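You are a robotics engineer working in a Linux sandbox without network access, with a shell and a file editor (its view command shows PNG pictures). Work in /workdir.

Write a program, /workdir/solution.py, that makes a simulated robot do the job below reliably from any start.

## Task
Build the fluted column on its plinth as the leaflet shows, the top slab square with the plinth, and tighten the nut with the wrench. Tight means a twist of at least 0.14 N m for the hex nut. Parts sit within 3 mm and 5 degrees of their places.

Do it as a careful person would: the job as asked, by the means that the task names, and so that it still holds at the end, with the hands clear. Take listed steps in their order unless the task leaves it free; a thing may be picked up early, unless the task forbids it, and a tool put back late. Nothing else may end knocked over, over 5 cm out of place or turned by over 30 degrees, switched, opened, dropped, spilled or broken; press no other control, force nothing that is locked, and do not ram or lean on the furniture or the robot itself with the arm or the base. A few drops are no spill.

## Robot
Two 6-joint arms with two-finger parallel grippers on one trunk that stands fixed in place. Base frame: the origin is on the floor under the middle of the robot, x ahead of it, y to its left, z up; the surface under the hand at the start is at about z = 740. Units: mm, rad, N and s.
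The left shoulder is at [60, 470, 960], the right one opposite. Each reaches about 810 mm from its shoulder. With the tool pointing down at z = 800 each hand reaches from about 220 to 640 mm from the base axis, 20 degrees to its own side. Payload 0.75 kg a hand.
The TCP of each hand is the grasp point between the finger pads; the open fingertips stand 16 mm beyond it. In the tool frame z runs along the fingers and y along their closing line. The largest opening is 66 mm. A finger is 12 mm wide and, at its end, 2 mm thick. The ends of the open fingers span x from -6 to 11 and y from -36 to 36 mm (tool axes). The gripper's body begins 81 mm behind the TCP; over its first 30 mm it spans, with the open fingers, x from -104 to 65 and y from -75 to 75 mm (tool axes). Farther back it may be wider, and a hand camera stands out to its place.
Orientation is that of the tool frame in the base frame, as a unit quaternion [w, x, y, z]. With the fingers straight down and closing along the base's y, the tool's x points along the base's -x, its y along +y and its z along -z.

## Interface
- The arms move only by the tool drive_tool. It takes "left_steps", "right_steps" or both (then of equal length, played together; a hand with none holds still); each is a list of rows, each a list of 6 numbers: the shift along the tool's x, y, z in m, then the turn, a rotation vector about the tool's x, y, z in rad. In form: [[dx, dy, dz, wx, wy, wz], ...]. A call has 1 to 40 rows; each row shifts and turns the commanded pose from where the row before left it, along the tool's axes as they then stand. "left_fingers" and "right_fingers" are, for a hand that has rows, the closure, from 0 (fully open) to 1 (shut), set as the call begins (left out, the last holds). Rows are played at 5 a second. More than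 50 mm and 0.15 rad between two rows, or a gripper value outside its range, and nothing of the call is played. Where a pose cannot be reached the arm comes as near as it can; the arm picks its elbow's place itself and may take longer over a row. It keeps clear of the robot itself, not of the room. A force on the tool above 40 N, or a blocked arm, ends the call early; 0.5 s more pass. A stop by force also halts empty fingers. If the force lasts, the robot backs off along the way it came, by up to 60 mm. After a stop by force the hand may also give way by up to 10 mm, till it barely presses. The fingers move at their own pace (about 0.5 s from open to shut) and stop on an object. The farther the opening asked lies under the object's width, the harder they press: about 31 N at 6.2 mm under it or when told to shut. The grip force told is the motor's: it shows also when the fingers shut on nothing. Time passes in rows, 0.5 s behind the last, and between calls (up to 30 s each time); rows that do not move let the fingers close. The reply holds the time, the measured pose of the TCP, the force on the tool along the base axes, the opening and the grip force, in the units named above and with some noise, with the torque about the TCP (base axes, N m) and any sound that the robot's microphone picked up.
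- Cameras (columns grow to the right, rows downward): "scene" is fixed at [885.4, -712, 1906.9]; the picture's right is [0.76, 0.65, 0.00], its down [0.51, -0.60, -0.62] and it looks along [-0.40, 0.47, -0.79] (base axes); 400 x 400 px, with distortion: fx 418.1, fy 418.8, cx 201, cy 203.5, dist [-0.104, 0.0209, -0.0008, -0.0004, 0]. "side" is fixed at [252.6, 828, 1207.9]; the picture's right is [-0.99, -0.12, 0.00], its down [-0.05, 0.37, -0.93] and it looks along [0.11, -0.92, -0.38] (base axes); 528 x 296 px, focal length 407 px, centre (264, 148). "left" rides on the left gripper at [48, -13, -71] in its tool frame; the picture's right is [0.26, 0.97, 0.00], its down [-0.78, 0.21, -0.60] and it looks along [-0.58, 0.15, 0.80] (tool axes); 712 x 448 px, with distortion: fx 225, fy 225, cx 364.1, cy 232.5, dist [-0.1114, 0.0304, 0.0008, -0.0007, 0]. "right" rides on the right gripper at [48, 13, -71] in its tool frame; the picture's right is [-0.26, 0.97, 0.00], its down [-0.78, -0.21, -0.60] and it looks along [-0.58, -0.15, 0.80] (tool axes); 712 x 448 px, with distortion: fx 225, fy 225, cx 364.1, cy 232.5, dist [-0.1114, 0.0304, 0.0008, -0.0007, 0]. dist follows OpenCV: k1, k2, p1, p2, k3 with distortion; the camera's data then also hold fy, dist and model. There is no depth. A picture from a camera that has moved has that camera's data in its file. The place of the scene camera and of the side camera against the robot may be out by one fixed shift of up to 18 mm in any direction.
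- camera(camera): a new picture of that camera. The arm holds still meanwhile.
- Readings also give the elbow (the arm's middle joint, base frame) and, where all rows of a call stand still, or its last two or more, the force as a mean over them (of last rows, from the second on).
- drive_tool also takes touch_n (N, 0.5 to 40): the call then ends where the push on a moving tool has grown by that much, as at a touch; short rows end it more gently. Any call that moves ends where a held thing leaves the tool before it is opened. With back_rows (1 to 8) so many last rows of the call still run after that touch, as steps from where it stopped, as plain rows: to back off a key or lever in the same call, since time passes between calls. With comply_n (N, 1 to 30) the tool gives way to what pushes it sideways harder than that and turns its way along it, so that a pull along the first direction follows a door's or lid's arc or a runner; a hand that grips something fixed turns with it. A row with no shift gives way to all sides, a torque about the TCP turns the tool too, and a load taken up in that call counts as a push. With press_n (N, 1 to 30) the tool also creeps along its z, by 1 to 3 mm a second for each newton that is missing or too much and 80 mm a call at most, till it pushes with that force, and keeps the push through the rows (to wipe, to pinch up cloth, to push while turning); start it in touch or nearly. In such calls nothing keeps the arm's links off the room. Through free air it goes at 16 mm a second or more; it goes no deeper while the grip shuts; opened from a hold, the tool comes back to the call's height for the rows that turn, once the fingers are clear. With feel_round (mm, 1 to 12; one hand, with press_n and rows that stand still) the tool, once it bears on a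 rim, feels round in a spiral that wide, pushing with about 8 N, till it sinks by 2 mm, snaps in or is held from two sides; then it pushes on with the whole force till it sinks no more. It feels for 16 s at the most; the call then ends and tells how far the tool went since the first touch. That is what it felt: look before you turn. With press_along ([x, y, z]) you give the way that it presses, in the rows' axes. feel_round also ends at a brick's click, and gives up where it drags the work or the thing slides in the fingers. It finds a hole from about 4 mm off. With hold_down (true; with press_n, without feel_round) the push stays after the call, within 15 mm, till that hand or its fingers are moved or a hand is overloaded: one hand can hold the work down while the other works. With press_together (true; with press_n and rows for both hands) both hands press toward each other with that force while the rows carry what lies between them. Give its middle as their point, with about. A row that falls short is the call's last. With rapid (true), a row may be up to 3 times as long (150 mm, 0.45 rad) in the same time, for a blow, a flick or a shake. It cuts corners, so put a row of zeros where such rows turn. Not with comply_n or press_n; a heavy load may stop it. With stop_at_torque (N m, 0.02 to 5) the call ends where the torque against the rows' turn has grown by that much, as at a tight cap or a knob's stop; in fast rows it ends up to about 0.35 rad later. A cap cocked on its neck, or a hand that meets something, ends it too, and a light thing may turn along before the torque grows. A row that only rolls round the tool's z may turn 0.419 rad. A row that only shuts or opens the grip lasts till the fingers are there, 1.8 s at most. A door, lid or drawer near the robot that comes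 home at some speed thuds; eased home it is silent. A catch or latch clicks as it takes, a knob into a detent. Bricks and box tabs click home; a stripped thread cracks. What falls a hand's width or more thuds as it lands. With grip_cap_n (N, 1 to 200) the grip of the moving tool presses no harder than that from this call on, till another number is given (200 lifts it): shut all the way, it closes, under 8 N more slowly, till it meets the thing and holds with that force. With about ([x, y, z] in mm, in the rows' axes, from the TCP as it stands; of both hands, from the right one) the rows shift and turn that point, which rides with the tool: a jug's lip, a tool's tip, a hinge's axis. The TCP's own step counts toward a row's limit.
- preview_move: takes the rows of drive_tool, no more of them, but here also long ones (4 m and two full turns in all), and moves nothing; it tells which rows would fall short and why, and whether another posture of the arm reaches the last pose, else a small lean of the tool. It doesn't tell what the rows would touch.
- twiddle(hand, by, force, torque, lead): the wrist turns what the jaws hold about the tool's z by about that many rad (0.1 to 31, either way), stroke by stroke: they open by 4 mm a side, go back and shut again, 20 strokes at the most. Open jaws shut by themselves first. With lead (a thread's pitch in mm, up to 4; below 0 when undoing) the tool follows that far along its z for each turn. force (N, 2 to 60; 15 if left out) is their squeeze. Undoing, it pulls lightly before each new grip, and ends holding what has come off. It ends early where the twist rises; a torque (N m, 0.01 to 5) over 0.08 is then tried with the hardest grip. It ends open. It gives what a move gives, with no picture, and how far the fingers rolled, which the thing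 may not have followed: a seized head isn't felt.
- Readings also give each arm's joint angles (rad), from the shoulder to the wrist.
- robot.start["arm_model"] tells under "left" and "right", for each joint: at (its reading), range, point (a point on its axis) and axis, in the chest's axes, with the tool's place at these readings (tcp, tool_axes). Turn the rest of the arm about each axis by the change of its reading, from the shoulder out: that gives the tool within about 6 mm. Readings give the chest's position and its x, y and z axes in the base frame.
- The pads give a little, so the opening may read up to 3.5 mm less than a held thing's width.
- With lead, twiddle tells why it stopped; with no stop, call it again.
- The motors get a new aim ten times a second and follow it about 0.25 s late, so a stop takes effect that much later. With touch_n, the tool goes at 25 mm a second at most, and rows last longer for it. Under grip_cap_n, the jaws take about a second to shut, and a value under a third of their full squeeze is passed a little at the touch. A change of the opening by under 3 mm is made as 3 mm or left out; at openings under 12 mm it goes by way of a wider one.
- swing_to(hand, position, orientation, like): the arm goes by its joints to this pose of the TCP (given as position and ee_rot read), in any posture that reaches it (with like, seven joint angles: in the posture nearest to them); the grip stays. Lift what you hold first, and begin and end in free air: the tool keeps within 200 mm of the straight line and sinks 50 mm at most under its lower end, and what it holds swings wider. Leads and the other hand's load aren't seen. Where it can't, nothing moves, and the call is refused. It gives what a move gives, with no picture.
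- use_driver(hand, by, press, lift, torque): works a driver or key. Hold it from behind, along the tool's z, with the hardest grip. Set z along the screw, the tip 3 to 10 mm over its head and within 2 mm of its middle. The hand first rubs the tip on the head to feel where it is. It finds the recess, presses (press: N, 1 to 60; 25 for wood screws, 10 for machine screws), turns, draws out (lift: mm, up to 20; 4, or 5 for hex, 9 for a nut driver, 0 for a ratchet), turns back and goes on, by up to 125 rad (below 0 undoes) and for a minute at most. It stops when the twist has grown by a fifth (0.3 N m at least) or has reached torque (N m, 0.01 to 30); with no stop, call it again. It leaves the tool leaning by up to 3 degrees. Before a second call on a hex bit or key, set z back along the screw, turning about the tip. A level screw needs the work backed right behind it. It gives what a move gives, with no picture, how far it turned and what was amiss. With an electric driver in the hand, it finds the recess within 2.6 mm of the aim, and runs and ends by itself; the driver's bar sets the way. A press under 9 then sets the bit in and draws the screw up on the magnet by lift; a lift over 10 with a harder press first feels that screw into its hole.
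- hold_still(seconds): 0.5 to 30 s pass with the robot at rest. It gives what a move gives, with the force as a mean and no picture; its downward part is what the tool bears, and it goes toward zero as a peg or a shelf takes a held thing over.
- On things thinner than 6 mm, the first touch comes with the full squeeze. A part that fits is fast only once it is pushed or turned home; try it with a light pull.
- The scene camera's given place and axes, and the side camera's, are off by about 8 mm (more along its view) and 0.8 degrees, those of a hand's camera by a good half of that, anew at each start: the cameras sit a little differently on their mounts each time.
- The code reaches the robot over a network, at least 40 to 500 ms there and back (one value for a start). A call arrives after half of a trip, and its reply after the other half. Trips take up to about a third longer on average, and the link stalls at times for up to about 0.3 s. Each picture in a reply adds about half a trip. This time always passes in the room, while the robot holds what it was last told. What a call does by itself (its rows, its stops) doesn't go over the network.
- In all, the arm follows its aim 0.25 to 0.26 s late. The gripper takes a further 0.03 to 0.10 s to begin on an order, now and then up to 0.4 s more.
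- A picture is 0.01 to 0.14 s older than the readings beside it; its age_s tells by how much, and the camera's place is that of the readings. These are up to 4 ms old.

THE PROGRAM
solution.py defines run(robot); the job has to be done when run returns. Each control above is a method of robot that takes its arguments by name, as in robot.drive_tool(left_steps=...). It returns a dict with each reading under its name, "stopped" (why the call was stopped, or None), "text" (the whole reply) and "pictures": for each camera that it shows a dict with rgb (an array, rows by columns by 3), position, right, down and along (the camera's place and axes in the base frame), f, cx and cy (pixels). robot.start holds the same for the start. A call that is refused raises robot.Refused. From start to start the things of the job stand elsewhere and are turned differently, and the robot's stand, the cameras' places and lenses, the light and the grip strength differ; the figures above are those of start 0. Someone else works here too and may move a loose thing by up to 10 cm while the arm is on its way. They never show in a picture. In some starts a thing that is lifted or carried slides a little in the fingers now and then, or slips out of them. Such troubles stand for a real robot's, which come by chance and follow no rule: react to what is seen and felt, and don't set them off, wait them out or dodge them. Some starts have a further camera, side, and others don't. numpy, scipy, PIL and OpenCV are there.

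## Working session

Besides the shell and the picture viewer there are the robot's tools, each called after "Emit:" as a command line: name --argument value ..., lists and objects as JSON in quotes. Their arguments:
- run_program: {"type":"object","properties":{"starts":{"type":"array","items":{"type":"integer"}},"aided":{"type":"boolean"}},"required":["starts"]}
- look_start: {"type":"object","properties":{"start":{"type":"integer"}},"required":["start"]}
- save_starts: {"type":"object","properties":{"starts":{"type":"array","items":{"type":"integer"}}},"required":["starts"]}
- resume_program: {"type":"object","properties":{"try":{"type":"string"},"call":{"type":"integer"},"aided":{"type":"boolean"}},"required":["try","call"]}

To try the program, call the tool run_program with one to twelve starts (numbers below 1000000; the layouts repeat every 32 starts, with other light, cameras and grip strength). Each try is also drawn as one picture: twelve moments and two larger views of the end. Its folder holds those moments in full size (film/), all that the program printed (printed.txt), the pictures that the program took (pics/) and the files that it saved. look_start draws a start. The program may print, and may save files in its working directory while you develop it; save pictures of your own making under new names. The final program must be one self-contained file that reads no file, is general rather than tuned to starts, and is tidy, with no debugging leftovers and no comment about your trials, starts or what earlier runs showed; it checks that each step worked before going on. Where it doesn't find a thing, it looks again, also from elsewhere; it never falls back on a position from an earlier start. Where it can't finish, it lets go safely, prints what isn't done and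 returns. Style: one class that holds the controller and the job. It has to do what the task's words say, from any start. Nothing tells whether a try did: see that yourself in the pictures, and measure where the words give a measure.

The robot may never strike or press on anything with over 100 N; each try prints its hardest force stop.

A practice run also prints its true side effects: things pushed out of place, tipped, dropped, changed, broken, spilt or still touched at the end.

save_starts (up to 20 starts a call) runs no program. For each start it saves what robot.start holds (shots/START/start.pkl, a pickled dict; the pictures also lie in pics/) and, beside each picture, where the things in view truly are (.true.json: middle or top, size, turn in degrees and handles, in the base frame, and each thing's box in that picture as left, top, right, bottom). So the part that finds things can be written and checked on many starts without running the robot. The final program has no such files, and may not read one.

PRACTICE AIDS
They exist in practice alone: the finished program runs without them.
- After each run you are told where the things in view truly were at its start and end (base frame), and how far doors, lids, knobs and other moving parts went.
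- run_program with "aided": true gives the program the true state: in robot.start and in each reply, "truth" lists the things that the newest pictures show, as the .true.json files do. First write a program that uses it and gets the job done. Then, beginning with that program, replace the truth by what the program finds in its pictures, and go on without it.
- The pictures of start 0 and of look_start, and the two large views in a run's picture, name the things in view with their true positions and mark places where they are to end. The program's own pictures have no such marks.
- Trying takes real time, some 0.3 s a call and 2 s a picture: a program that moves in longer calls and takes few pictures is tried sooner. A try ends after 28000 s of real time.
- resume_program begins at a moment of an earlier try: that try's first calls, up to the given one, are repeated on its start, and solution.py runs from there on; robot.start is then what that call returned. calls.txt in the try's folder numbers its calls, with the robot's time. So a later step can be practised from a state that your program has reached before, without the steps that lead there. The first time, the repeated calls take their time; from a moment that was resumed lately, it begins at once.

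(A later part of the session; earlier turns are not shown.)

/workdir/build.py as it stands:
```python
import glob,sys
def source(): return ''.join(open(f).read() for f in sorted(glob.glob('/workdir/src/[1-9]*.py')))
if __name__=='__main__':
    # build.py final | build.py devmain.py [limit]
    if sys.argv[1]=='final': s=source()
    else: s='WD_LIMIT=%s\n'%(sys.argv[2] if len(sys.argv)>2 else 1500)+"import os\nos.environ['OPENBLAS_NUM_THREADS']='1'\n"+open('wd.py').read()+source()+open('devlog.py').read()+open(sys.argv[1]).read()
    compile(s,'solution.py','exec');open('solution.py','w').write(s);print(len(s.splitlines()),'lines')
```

```bash
cd /workdir && cat devlog.py x10.py
```

```text
import pickle,time,traceback
np.set_printoptions(precision=2,suppress=True,linewidth=170)
class Counted:
    def __init__(s,robot,n=0): s._r=robot;s.n=n;s.start=robot.start;s.Refused=robot.Refused;s.truth=robot.start.get('truth');s.t=robot.start.get('t',0)
    def __getattr__(s,k):
        f=getattr(s._r,k)
        def g(**a):
            s.n+=1;o=f(**a);s.t=o.get('t',s.t)
            if o.get('stopped') or any('out of reach' in k or 'fall short' in k for k in o): print('   !! call',s.n,k,o.get('stopped'),[k_+': '+str(o[k_])[:150] for k_ in o if 'reach' in k_ or 'short' in k_])
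            for k_ in o:
                if 'sound' in k_ or 'heard' in k_: print('   ~~ call',s.n,k_,o[k_])
            if 'truth' in o: s.truth=o['truth']
            return o
        return g
def pack(views): return [{k:x for k,x in v.__dict__.items() if k not in('tones','clear')} for v in views]

import glob
KIND={'fluted stave':STAVE,'base ring':BASE_RING,'thin neck ring':NECK_RING,'flared ring':FLARED_RING,'square top slab':SLAB,'steel strap':STRAP,'hex nut':NUT,'spanner':SPANNER,'column plinth':PLINTH}
LEAF={0:(607,-260,-7),4:(740,-200,0),38:(700,-275,1),45:(660,-85,5),52:(620,-270,3),63:(700,-140,-3)}
def truth_pose(t):
    k=KIND[t['name']];T=shift(*t['centre'][:2],t['foot_top_z'][0])@rot_z(deg(t['yaw']))
    if k is PLINTH: T=T@rot_z(np.pi/2)
    if k is SPANNER: T=T@shift(76.5,2,1)@rot_z(deg(13.8))
    if k is STAVE and t['tilt']>45: T=shift(*t['centre'])@rot_z(deg(t['yaw']))@rot_y(-np.pi/2)@shift(z=-81)
    return T
def fixtures_for(P,leaf=None):
    x,y,a=leaf or (P[0,3]+200,P[1,3]-220,0)
    return moved(HOLDERS,P)+[solid(shift(P[0,3]-25,P[1,3]+255,755),(135,68,17)),solid(shift(x,y,873)@rot_z(deg(a))@shift(97),(100,213,135))]
def bare_for(b):
    P=b.plinth.pose;b.bare=np.array([(x,y) for x in np.arange(230,760,45) for y in np.arange(-600,601,45)],float)
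    d=b.bare-P[:2,3];b.bare_margin=np.min([d[:,0]+240,440-d[:,0],590-abs(d[:,1])],0)
def mkview_(d):
    v=View.__new__(View);v.__dict__.update(d);return v
def cached_init(b,robot):
    """calibration and parts from an earlier survey of the same start"""
    me=[t['centre'] for t in robot.start['truth']]
    for n in LEAF:
        D,truth,E=pickle.load(open(glob.glob(f'/workdir/runs/00[89]_start{n}/survey.pkl')[0],'rb'))
        if me[0] in [t['centre'] for t in truth] and me[1] in [t['centre'] for t in truth]: break
    else: raise RuntimeError('no survey')
    V=[mkview_(d) for d in D]
    for v in V: v.adopt(E)
    for hand in SIDE:
        q, rise = b.joints(hand), np.clip(1090 - b.tool(hand)[2, 3], 10, 150) / 520
        b.track(hand, list(np.linspace(q, q + np.array([0, -1.4, 0.9, 0, 0.2, 0]) * rise, 8)[1:]), learn=False)
    b.errors=E
    for t in sorted(truth,key=lambda t:t['name']!='column plinth'):
        k=KIND[t['name']];T=truth_pose(t)
        if k is PLINTH: G=np.eye(4)
        if k is not PLINTH: T=G@T;T[2,3]-=0.7
        f=fit_pose(k.mesh,T,V,[4,4,1.5 if k is PLINTH else .5,.001,.001,.1],(6,3,2) if k is PLINTH else (3,2))
        p=Part(k,f.pose);b.parts.append(p)
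        if k is PLINTH: G=f.pose@inv(T);b.plinth=p;p.fitted=p.pose;print('plinth',f.pose[:3,3],np.degrees(heading(f.pose)))
    b.G=G;b.fixtures=fixtures_for(b.plinth.pose,LEAF[n]);b.start_no=n;bare_for(b)
KINDS={k.name:k for k in KIND.values()}
class _P(pickle.Pickler):
    def persistent_id(s,o): return o.name if isinstance(o,Record) and any(o is k for k in KINDS.values()) else None
class _U(pickle.Unpickler):
    def persistent_load(s,n): return KINDS[n]
    def find_class(s,m,n): return globals()[n] if n in('Part','View') else super().find_class(m,n)
def _mk(cls,d):
    o=cls.__new__(cls);o.__dict__.update(d);return o
def save(b,name=None,**extra):
    d={k:v for k,v in b.__dict__.items() if k not in('robot','reply','parts','held','plinth','views')}
    d['_parts']=[dict(p.__dict__) for p in b.parts];d['_held']={h:b.parts.index(p) if p else None for h,p in b.held.items()}
    d['_reply']={k:v for k,v in b.reply.items() if k!='pictures'};d['_n']=b.robot.n;d['_extra']=extra
    _P(open(name or 'ck_%d.pkl'%b.robot.n,'wb')).dump(d)
def load(robot,path):
    d=_U(open(path,'rb')).load();r=Counted(robot,d.pop('_n')) if robot else None;b=ColumnBuilder.__new__(ColumnBuilder);b.robot=r
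    b.parts=[_mk(Part,p) for p in d.pop('_parts')];b.held={h:None if i is None else b.parts[i] for h,i in d.pop('_held').items()}
    b.plinth=[p for p in b.parts if p.kind is PLINTH][0];b.reply=d.pop('_reply');b.extra=d.pop('_extra');b.__dict__.update(d);return b
def six(T): return pose_twist(T)*[1,1,1,57.3,57.3,57.3]
def spy(name,after=None,before=None):
    f=getattr(ColumnBuilder,name)
    def g(b,*a,**k):
        pre=before(b,*a,**k) if before else None
        o=f(b,*a,**k)
        if after:
            m=after(b,o,pre,*a,**k)
            if m is not None: print('%4d %5.0fs %-7s'%(b.robot.n,b.robot.t,name),m,flush=True)
        return o
    setattr(ColumnBuilder,name,g)
SHOTS=[]
def _shot(b,o,pre,*a,**k):
    SHOTS.append(dict(n=b.robot.n,view={k:x for k,x in o.__dict__.items() if k not in('tones','clear','rgb')},errors=b.errors,truth=b.robot.truth,
                      parts=[(p.kind.name,p.pose,p.in_hand,[h for h in SIDE if b.held[h] is p],p.fitted) for p in b.parts]))
    pickle.dump(SHOTS,open('shots.pkl','wb'))
def true_near(b,part):
    c=apply(inv(b.G)@part.pose,part.kind.mesh.middle);L=[t for t in b.robot.truth or [] if KIND.get(t['name']) is part.kind]
    if not L: return ''
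    t=min(L,key=lambda t:np.linalg.norm(t['centre']-c));return 'TRUE c%s yaw %s tilt %s'%(np.array(t['centre'])-c,t['yaw'],t['tilt'])
TRACK=[]
def _pl_before(b,hand,commands,rest=0,**k): return b.read_joints(hand),b.command[hand].copy(),b.robot.t
def _pl_after(b,o,pre,hand,commands,rest=0,**k):
    TRACK.append(dict(n=b.robot.n,hand=hand,q0=pre[0],c0=pre[1],t0=pre[2],t=b.robot.t,commands=np.array(commands),rest=rest,q=b.read_joints(hand),ok=o,opt=k,aim=b.__dict__.get('_aim'),held=b.held[hand] and b.held[hand].kind.name,F=b.reply[hand+'_contact_force'],M=b.reply[hand+'_wrist_torque'],w=b.width(hand)));b._aim=None
def _tr_before(b,hand,path,*a,**k): b._aim=path[-1]-b.errors[hand][:6]
def dump_track(): pickle.dump(TRACK,open('track.pkl','wb'))
def to_file():
    import builtins
    f=open('log.txt','w');globals()['print']=lambda *a,**k:builtins.print(*a,file=f,flush=True)
def spies():
    to_file()
    spy('picture',_shot);spy('play',_pl_after,_pl_before);spy('track',None,_tr_before)
    spy('take',lambda b,o,pre,p,c:'%s %s w%.1f lean %.0f cost %.1f width %.1f at %s'%(p.kind.name,c.hand,c.grasp.width,np.degrees(c.grasp.lean),c.cost,b.width(c.hand),p.pose[:3,3].round()))
    spy('check',lambda b,o,pre,p,*a,**k:'%s score %.2f n%d moved %s'%(p.kind.name,o.score,o.count,six(inv(pre)@o.pose).round(1)),lambda b,p,*a,**k:p.pose)
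    spy('gauge',lambda b,o,pre,h,*a,**k:'score %.2f n%d doubt %s moved %s local %s'%(o.score,o.count,o.doubt[:3].round(1),six(inv(pre)@o.pose).round(1),(apply(b.local,b.tool(h)[:3,3])-b.tool(h)[:3,3]).round(1)),lambda b,h,*a,**k:b.held[h].in_hand)
    spy('guide',lambda b,o,pre,h,P,*a,**k:'z%.1f calls %d off %s'%(P[2,3]-b.plinth.pose[2,3],b.robot.n-pre,(-o*[1,1,1,57.3,57.3,57.3]).round(1)),lambda b,*a,**k:b.robot.n)
    spy('let_go',lambda b,o,pre,h,P:'off %s %s'%((o*[1,1,1,57.3,57.3,57.3]).round(1),true_rel(b,pre)),lambda b,h,P:b.held[h])
def true_rel(b,part):
    c=apply(inv(b.G)@part.pose,part.kind.mesh.middle);L=[t for t in b.robot.truth or [] if KIND.get(t['name']) is part.kind]
    if not L: return ''
    t=min(L,key=lambda t:np.linalg.norm(t['centre']-c));P=apply(inv(b.G),b.plinth.pose[:3,3]);d=np.array(t['centre'])-P.round()
    return 'TRUE %s r%.1f az%.0f yaw %s tilt %s'%(d,np.hypot(*d[:2]),np.degrees(np.arctan2(d[1],d[0])),t['yaw'],t['tilt'])

def tr(b,kind):
    L=[t for t in b.robot.truth or [] if KIND.get(t['name']) is kind]
    if not L: return 'unseen'
    t=L[0];P=apply(inv(b.G),b.plinth.pose[:3,3]).round();return 'T%s y%s t%s'%(np.array(t['centre'])-P,t['yaw'],t['tilt'])
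def fm(b,h,A):
    F=np.array(b.reply.get(h+'_mean force',b.reply[h+'_contact_force']),float);M=np.array(b.reply[h+'_wrist_torque'],float);r=(b.tool(h)[:3,3]-A[:3,3])/1000
    return 'F%s tz%.2f w%.1f g%.1f'%(F.round(0),(M+np.cross(r,F))[2],b.width(h),b.reply[h+'_finger_force'])
def arc(b,h,A,tool,a0,a1,dz=0,step=6.5,rest=1,**k):
    n=int(abs(np.degrees(a1-a0))/step)+1;s=np.r_[np.linspace(0,1,n+1)[1:-1],1-.35/n,1]
    return b.track(h,list(inverse(h,np.array([A@shift(z=dz*x)@rot_z(a0+(a1-a0)*x)@tool for x in s]))),rest,**k)
def nut_look(b,part,h):
    v=b.picture(h);S=b.sight(v);v.move(inv(S))
    f=best_fit(NUT.mesh,[part.pose@rot_z(a) for a in deg(np.array([0,20,-20]))],[v],[.7,.7,1.5,.03,.03,.2],b.blockers([part]))
    return f,S
def plan_stroke(b,part):
    solids=b.standing([part],sunk=4);best=None
    for sweep in(240,180,120,60):
        S=[Station(h,NUT,[P@rot_z(-a) for a in deg(np.arange(sweep+5,-10,-15))],solids,8) for h in SIDE for P in alike(NUT,part.pose)]
        for s in S:
            for k in np.nonzero(s.bound<4)[0]:
                c=s.bound[k]+NUT.grasps[k].cost+600/sweep
                if (best is None or c<best[0]) and np.isfinite(s.cost(k)): best=(c,s.hand,NUT.grasps[k],s.way[-1]@rot_z(deg(np.arange(sweep+5,-10,-15))[-1]),deg(sweep))
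    return best
def nut_test(b,press,N):
    part=b.loose(NUT)[0];ways=[]
    for yaw,(sweep,extra) in itertools.product(deg(np.arange(0,360,15)),((180,0),(120,1),(60,3))):
        top=b.on_plinth(ROD_TOP)@rot_z(yaw)
        ways.append(([top@shift(z=20),top@shift(z=6)]+[top@shift(z=-2)@rot_z(-a) for a in deg(np.arange(0,sweep+1,30))],extra))
    c=b.bring(part,ways);h=c.hand;top=c.way[2]@shift(z=2);sweep=deg(30*(len(c.way)-3));print('sweep',np.degrees(sweep),tr(b,NUT))
    b.guide(h,top@shift(z=2),[.4,.4,.7,.8,.8,3]);b.picture(h);print('above',tr(b,NUT),fm(b,h,top))
    A=b.local@top;tool=inv(part.in_hand)
    for z in np.arange(1,-press-.1,-1):
        b.slide(h,A@shift(z=z)@tool,speed=2,rest=2,learn=False);b.picture(h);print('down',z,six(inv(A)@b.tool(h)@part.in_hand).round(1),tr(b,NUT),fm(b,h,top))
    for a in np.arange(0,sweep-.01,deg(30)):
        arc(b,h,A@shift(z=-press),tool,-a,-a-deg(30),rest=2,learn=False);b.picture(h);print('turn',round(np.degrees(a))+30,six(inv(A)@b.tool(h)@part.in_hand).round(1),tr(b,NUT),fm(b,h,top))
    part.pose=b.on_plinth(0)@rot_z(heading(inv(b.plinth.pose)@b.tool(h)@part.in_hand))@shift(z=ROD_TOP-1.5)
    b.fingers(h,28,rest=3);part.in_hand=None;b.held[h]=None;b.slide(h,shift(z=12)@b.tool(h),rest=2)
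    f,S=nut_look(b,part,h);print('released',six(inv(b.plinth.pose)@f.pose).round(1),round(f.score,2),tr(b,NUT));save(b)
    if f.score<.3: return
    def centred(P): return b.on_plinth(P[2,3]-b.plinth.pose[2,3])@rot_z(heading(inv(b.plinth.pose)@P))
    part.pose=centred(f.pose);c,h2,hold,P,sweep=plan_stroke(b,part);print('stroke',h2,np.degrees(hold.lean),np.degrees(sweep))
    if h2!=h: b.park(h)
    h=h2;b.fingers(h,28);part.pose=P;yaw0=heading(P)
    b.travel(h,inverse(h,P@shift(z=14)@hold.tool));b.slide(h,P@shift(z=3)@hold.tool,rest=2)
    t0=b.robot.t;zs=[]
    for k in range(N):
        if k<5 or k%4==0:
            f,S=nut_look(b,part,h);print(k,'look',six(inv(b.plinth.pose)@f.pose).round(1),round(f.score,2),tr(b,NUT),'t%.0f'%b.robot.t)
            if f.score<.25: return
            part.pose=centred(f.pose);part.pose=part.pose@rot_z(np.pi/3*round(wrap(yaw0-heading(part.pose))/(np.pi/3)));zs.append(part.pose[2,3])
            if k>8 and zs[-2]-zs[-1]<.3: break
        A=S@part.pose
        b.slide(h,A@hold.tool,speed=3,rest=1);b.settle(h,A@hold.tool,shift(*TIP),[1.2,1,.9,2,2,3],tries=3)
        b.fingers(h,0,rest=2,grip_cap_n=6);m0=fm(b,h,A);dz=-1.25*sweep/2/np.pi
        arc(b,h,A,hold.tool,0,-sweep,dz,learn=False)
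        if k<5 or k%4==3: print(k,m0,'|',fm(b,h,A),six(inv(A@rot_z(-sweep)@hold.tool)@b.tool(h)).round(1))
        b.fingers(h,28,rest=1);arc(b,h,A@shift(z=2),hold.tool,-sweep,0,1,step=7.8)
        part.pose=part.pose@shift(z=dz)
        if b.robot.t-t0>430: break
    b.fingers(h,28,grip_cap_n=200);f,S=nut_look(b,part,h);part.pose=centred(f.pose);part.fitted=part.pose;print('end',six(inv(b.plinth.pose)@f.pose).round(1),tr(b,NUT))
    b.slide(h,shift(z=30)@b.tool(h));save(b);spanner_test(b,part)
def spanner_test(b,nut):
    part=b.loose(SPANNER)[0];ways=[]
    for P,(sweep,extra) in itertools.product(alike(NUT,nut.pose@rot_z(deg(30))@shift(z=.5)),((120,0),(90,.7),(60,2),(30,4))):
        ways.append(([P@shift(-25,0,25),P@shift(-25,0,4),P@shift(-20)]+[P@rot_z(-a) for a in deg(np.arange(0,sweep+1,30))],extra))
    c=b.bring(part,ways);h=c.hand;P=c.way[3];sweep=30*(len(c.way)-4);print('sweep',sweep,tr(b,SPANNER),tr(b,NUT));save(b)
    b.guide(h,P@shift(-20),[1.5,.6,.6,1,.7,1]);b.gauge(h)
    for x in(-16,-11,-7,-3,0):
        b.guide(h,P@shift(x),[1.5,.6,.6,1,.7,1],speed=2,tries=6 if x<-12 else 0);b.picture(h);print('in',x,tr(b,SPANNER),tr(b,NUT),fm(b,h,P))
    A=b.local@P;tool=inv(part.in_hand)
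    for a in np.arange(0,sweep-1,10):
        ok=arc(b,h,A,tool,-deg(a),-deg(a+10),step=2,rest=3,learn=False);b.picture(h)
        print('turn',a+10,six(inv(A)@b.tool(h)@part.in_hand).round(1),tr(b,SPANNER),tr(b,NUT),fm(b,h,P))
        if not ok: break
def run(robot):
    r=Counted(robot);b=ColumnBuilder(r);spies()
    try:
        cached_init(b,robot)
        if b.start_no in(4,38,63): nut_test(b,{4:2,38:4,63:3}[b.start_no],60)
        else:
            def attempt(f,*a):
                f(*a);save(b);dump_track()
            attempt(b.fit_base_ring)
            for k in range(8): attempt(b.fit_stave)
            for k,z in ((NECK_RING,COLLAR_TOP),(FLARED_RING,COLLAR_TOP+10),(SLAB,COLLAR_TOP+26)): attempt(b.fit_top_ring,k,z)
            attempt(b.fit_strap)
    except Exception: traceback.print_exc(file=_sys.stdout)
    dump_track();print('cpu',time.process_time())
```

```bash
cd /workdir && cat dev.py mock.py t17.py t16.py
```

```text
import os
os.environ['OPENBLAS_NUM_THREADS']='1'
import glob,pickle,sys,time,json
import build;open('/workdir/v/_all.py','w').write(build.source());exec(compile(build.source(),'/workdir/v/_all.py','exec'))
np.set_printoptions(precision=2,suppress=True,linewidth=170)
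def show(im,name='a',s=1):
    if s!=1: im=cv2.resize(im,None,fx=s,fy=s,interpolation=cv2.INTER_CUBIC)
    cv2.imwrite(f'/workdir/v/{name}.png',im[...,::-1] if im.ndim==3 else im)
def grid(ims,n):
    ims=list(ims)
    while len(ims)%n: ims.append(ims[0]*0)
    return np.vstack([np.hstack(ims[i:i+n]) for i in range(0,len(ims),n)])
def mkview(d):
    v=View.__new__(View);v.__dict__.update(d);return v
def views6():
    D,E=pickle.load(open("/workdir/views6.pkl","rb"));[d.pop("tones",0) for d in D];return [mkview(dict(d,eye=d['pose'][:3,3],tools={d['hand']:d['tool'],OTHER[d['hand']]:shift(0,0,3000)},widths={h:66 for h in SIDE})) for d in D],E

def overlay(v,items,s=3,centre=None,r=None):
    """items: list of (mesh,pose)"""
    im=cv2.resize(v.rgb,None,fx=s,fy=s,interpolation=cv2.INTER_CUBIC)
    for m,T in items:
        e=visible_edges(v,m,T,2.5)
        for u in v.project(apply(T,e.points)): cv2.circle(im,tuple(((u+.5)*s-.5).round().astype(int)),1,(0,0,255),-1)
    if centre is None: return im
    u=np.clip(v.project(np.array(centre,float)),r,[712-r,448-r]).astype(int)
    return im[(u[1]-r)*s:(u[1]+r)*s,(u[0]-r)*s:(u[0]+r)*s]
def fit_shape(make,P,views,fixed=(),reaches=(6,4,3,2,2),blockers=()):
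    """make(**P)->(mesh,pose); fits the dict P"""
    P=dict(P);keys=[k for k in P if k not in fixed];P0=dict(P)
    for reach in reaches:
        m,T=make(**P);var=[make(**dict(P,**{k:P[k]+0.05})) for k in keys];A=[];pl=[];we=[]
        for v in views:
            e=visible_edges(v,m,T,3,blockers)
            if not len(e.points): continue
            pt=lambda m,T:v.project(apply(T,m.points[m.edges[e.edge,0]]*(1-e.share[:,None])+m.points[m.edges[e.edge,1]]*e.share[:,None]))
            A.append(np.array([((pt(*x)-e.pixels)*e.across).sum(1)/0.05 for x in var]).T);a,b=edge_candidates(v,e,reach);pl.append(a);we.append(b)
        A=np.vstack(A);pl=np.vstack(pl);we=np.vstack(we);st=np.zeros(len(keys));d0=np.array([P[k]-P0[k] for k in keys])
        for w in np.geomspace(reach*.55,0.7,7):
            mi,c,sc=nearest_edges(pl,we,A@st,w);Wt=A.T*c/(2*w*w+1);N=Wt@A+np.eye(len(keys))/4;st+=np.linalg.solve(N,Wt@mi-(d0+st)/4)
        for k,x in zip(keys,st): P[k]+=x
    sd=np.sqrt(np.diag(np.linalg.inv(N)))
    print('score %.2f'%sc.mean(),' '.join('%s=%.2f(%.1f)'%(k,P[k],s) for k,s in zip(keys,sd)));return P
def survey(run):
    D,truth,E=pickle.load(open(glob.glob(f'/workdir/runs/*_start{run}/survey.pkl')[0] if isinstance(run,int) else f'/workdir/runs/{run}/survey.pkl','rb'));V=[mkview(d) for d in D]
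    for v in V: v.adopt(E)
    return V,truth,E
SURV=[0,4,51,63,38,39,45,52]
def shots(run):
    S=pickle.load(open(f'/workdir/runs/{run}/shots.pkl','rb'));out=[]
    F=sorted([f for f in glob.glob(f'/workdir/runs/{run}/pics/*.png') if not os.path.basename(f).startswith('000') and ('left' in f or 'right' in f)],key=lambda f:int(os.path.basename(f).split('_')[0]))
    for s,f in zip(S,F[len(F)-len(S):]):
        f=[f]
        v=mkview(dict(s['view'],rgb=np.ascontiguousarray(cv2.imread(f[0])[...,::-1])));v.adopt(s['errors']);v.n=s['n'];v.truth=s['truth'];v.errors=s['errors']
        K={k.name:k for k in (STAVE,BASE_RING,NECK_RING,FLARED_RING,SLAB,STRAP,NUT,SPANNER,PLINTH)}
        v.items=[(K[n],v.tools[h[0]]@ih if h else P,h,ih) for n,P,ih,h,ft in s['parts']];out.append(v)
    return out
def ov(v,s=1.5,**k): 
    im=overlay(v,[(kd.mesh,P) for kd,P,h,ih in v.items],s,**k);cv2.putText(im,'%d %s'%(v.n,v.hand),(5,20),0,.7,(255,255,0),2);return im
def plot(x,y,c,xr,yr,title,gx=.25,gy=.25,W=560,H=330):
    im=np.full((H,W,3),255,np.uint8);X=lambda v:int((v-xr[0])/(xr[1]-xr[0])*W);Y=lambda v:int(H-(v-yr[0])/(yr[1]-yr[0])*H)
    for g in np.arange(-40,41): cv2.line(im,(0,Y(g*gy)),(W,Y(g*gy)),(0,0,0) if g==0 else (220,220,220),1);cv2.line(im,(X(g*gx),0),(X(g*gx),H),(0,0,0) if g==0 else (220,220,220),1)
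    for a,b,k in zip(x,y,c): cv2.circle(im,(X(np.clip(a,*xr)),Y(np.clip(b,*yr))),2,k,-1)
    cv2.putText(im,title,(5,20),0,.6,(0,0,0),1);return im
from dev import *
exec(open('devlog.py').read())
class Mock:
    class Refused(Exception): pass
    def __init__(s,truth):
        s.T={h:forward(h,posture(h,*PARK)) for h in SIDE};s.w={h:66. for h in SIDE};s.t=0;s.next_width=10;s.start=s.reply();s.start['truth']=truth;s.pics=0
    def reply(s):
        o={'t':s.t,'stopped':None}
        for h in SIDE:
            q=inverse(h,s.T[h]);assert not np.isnan(q).any(),'unreachable'
            o[h+'_joint angles']=np.insert(q,2,0).tolist();o[h+'_position']=s.T[h][:3,3].copy();o[h+'_ee_rot']=np.roll(Rotation.from_matrix(s.T[h][:3,:3]).as_quat(),1);o[h+'_width']=s.w[h];o[h+'_contact_force']=[0,0,0];o[h+'_wrist_torque']=[0,0,0];o[h+'_finger_force']=0
        return o
    def drive_tool(s,**a):
        for h in SIDE:
            rows=a.get(h+'_steps',[]);assert len(rows)<=40
            for r in rows:
                assert np.linalg.norm(r[:3])<=.05 and np.linalg.norm(r[3:])<=.15,r
                s.T[h]=s.T[h]@twist_pose(np.array(r)*[1e3,1e3,1e3,1,1,1]);s.t+=.2
            if h+'_fingers' in a: s.w[h]=max(66*(1-a[h+'_fingers']),s.next_width)
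        s.t+=.8;return s.reply()
    def preview_move(s,**a): s.t+=.3;return {'every row is in reach':1,'t':s.t}
    def swing_to(s,hand,position,orientation,like):
        s.T[hand]=forward(hand,np.delete(like,2));s.t+=1;return s.reply()
    def hold_still(s,seconds): s.t+=seconds;return s.reply()
    def camera(s,camera):
        s.t+=.3;s.pics+=1;return {'t':s.t,'pictures':{camera:dict(rgb=np.zeros((448,712,3),np.uint8),f=225,cx=364,cy=232,dist=[-.11,.03,0,0,0])}}
def layout(n):
    L={}
    for f in glob.glob(f'shots/{n}/pics/*.true.json'):
        for t in json.load(open(f))['things']: L[t['name'],tuple(t['centre'])]=t
    return list(L.values())
def mock_builder(n):
    m=Mock(layout(n));b=ColumnBuilder(Counted(m));b.G=np.eye(4);b.rest_error=lambda h,q,r:np.zeros(6)
    for t in m.start['truth']:
        if t['name'] not in KIND: continue
        p=Part(KIND[t['name']],truth_pose(t));b.parts.append(p)
        if p.kind is PLINTH: b.plinth=p;p.fitted=p.pose
    b.fixtures=fixtures_for(b.plinth.pose,LEAF.get(n) or LEAF.get(n+32))
    bare_for(b);tk=b.take
    def take(p,c): m.next_width=c.grasp.width;b.log.append('%s%s%+.0f(%.1f)'%(('*' if c.staged else '')+c.hand[0],'' if p.kind is not STAVE else 'B' if c.grasp.width>20 else 'A',np.degrees(c.grasp.lean),c.cost));tk(p,c)
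    b.take=take;b.log=[];return b,m
_fit=fit_pose
def fit_pose(mesh,pose,views,*a,**k): return Record(pose=pose,score=.7,count=100,doubt=np.full(6,.1))
def best_fit(mesh,poses,*a,**k): return fit_pose(mesh,poses[0],[])
def why(s,k):
    balls = hand_balls(s.hand, s.kind.grasps[k].width + 2 * s.play);balls[:, 3] += np.minimum(0.06 * (TIP[2] - balls[:, 2]), 8)
    P,r=body_points(s.hand,s.Q[k],balls);C=np.array([distance_to(x,P)-r for x in s.solids]);i,w,j=np.unravel_index(C.argmin(),C.shape)
    return 'bound %.1f room %.1f step %d ball %s solid %s %s'%(s.bound[k],C.min(),w,balls[j] if j<len(balls) else 'arm%d'%(j-len(balls)),s.solids[i].pose[:3,3].round(),s.solids[i].half)
exec(open('mock.py').read())
for k in('fit_pose','best_fit'): setattr(sys.modules['dev'],k,globals()[k])
for n in map(int,sys.argv[1:]):
    b,m=mock_builder(n);t0=time.process_time()
    def attempt(f,*a):
        try: f(*a)
        except Trouble as e: b.log.append('[%s]'%e)
    attempt(b.fit_base_ring)
    if os.environ.get('STAVES'):
        for k in range(len(b.loose(STAVE))): attempt(b.fit_stave)
    for k,p in enumerate([p for p in b.parts if p.kind is STAVE]): p.pose=p.fitted=b.slot(k)
    b.log.append('|')
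    for k,z in ((NECK_RING,COLLAR_TOP),(FLARED_RING,COLLAR_TOP+10),(SLAB,COLLAR_TOP+26)): attempt(b.fit_top_ring,k,z)
    attempt(b.fit_strap)
    print(n,b.plinth.pose[:2,3],' '.join(b.log),'calls',b.robot.n,'t %.0f cpu %.0f'%(m.t,time.process_time()-t0),flush=True)
from dev import *
def ortho(V,z,step=2.5):
    X,Y=np.meshgrid(np.arange(150,1000,step),np.arange(700,-700,-step),indexing='ij');P=np.dstack([X,Y,np.full(X.shape,z)])[::-1]
    st=[]
    for v in V:
        u=v.project(P);ok=v.shows(u,2)
        im=cv2.remap(v.rgb,u.astype(np.float32),None,cv2.INTER_LINEAR).astype(np.float32);im[~ok]=np.nan;st.append(im)
    return np.nan_to_num(np.nanmedian(st,0)).astype(np.uint8)
ims=[]
for n in (0,4,38,45,52,63):
    V,truth,E=survey(n);im=ortho(V,741)
    for x in range(200,1000,100): cv2.putText(im,str(x),(0,int((1000-x)/2.5)+3),0,.35,(255,255,0),1);[cv2.circle(im,(int((700-y)/2.5),int((1000-x)/2.5)),1,(255,0,0),-1) for y in range(-600,700,100)]
    for y in range(-600,700,200): cv2.putText(im,str(y),(int((700-y)/2.5)-12,336),0,.35,(255,255,0),1)
    cv2.putText(im,'start %d'%n,(40,15),0,.5,(255,255,255),1);ims.append(im)
show(grid(ims,2),'a',1.3)
```

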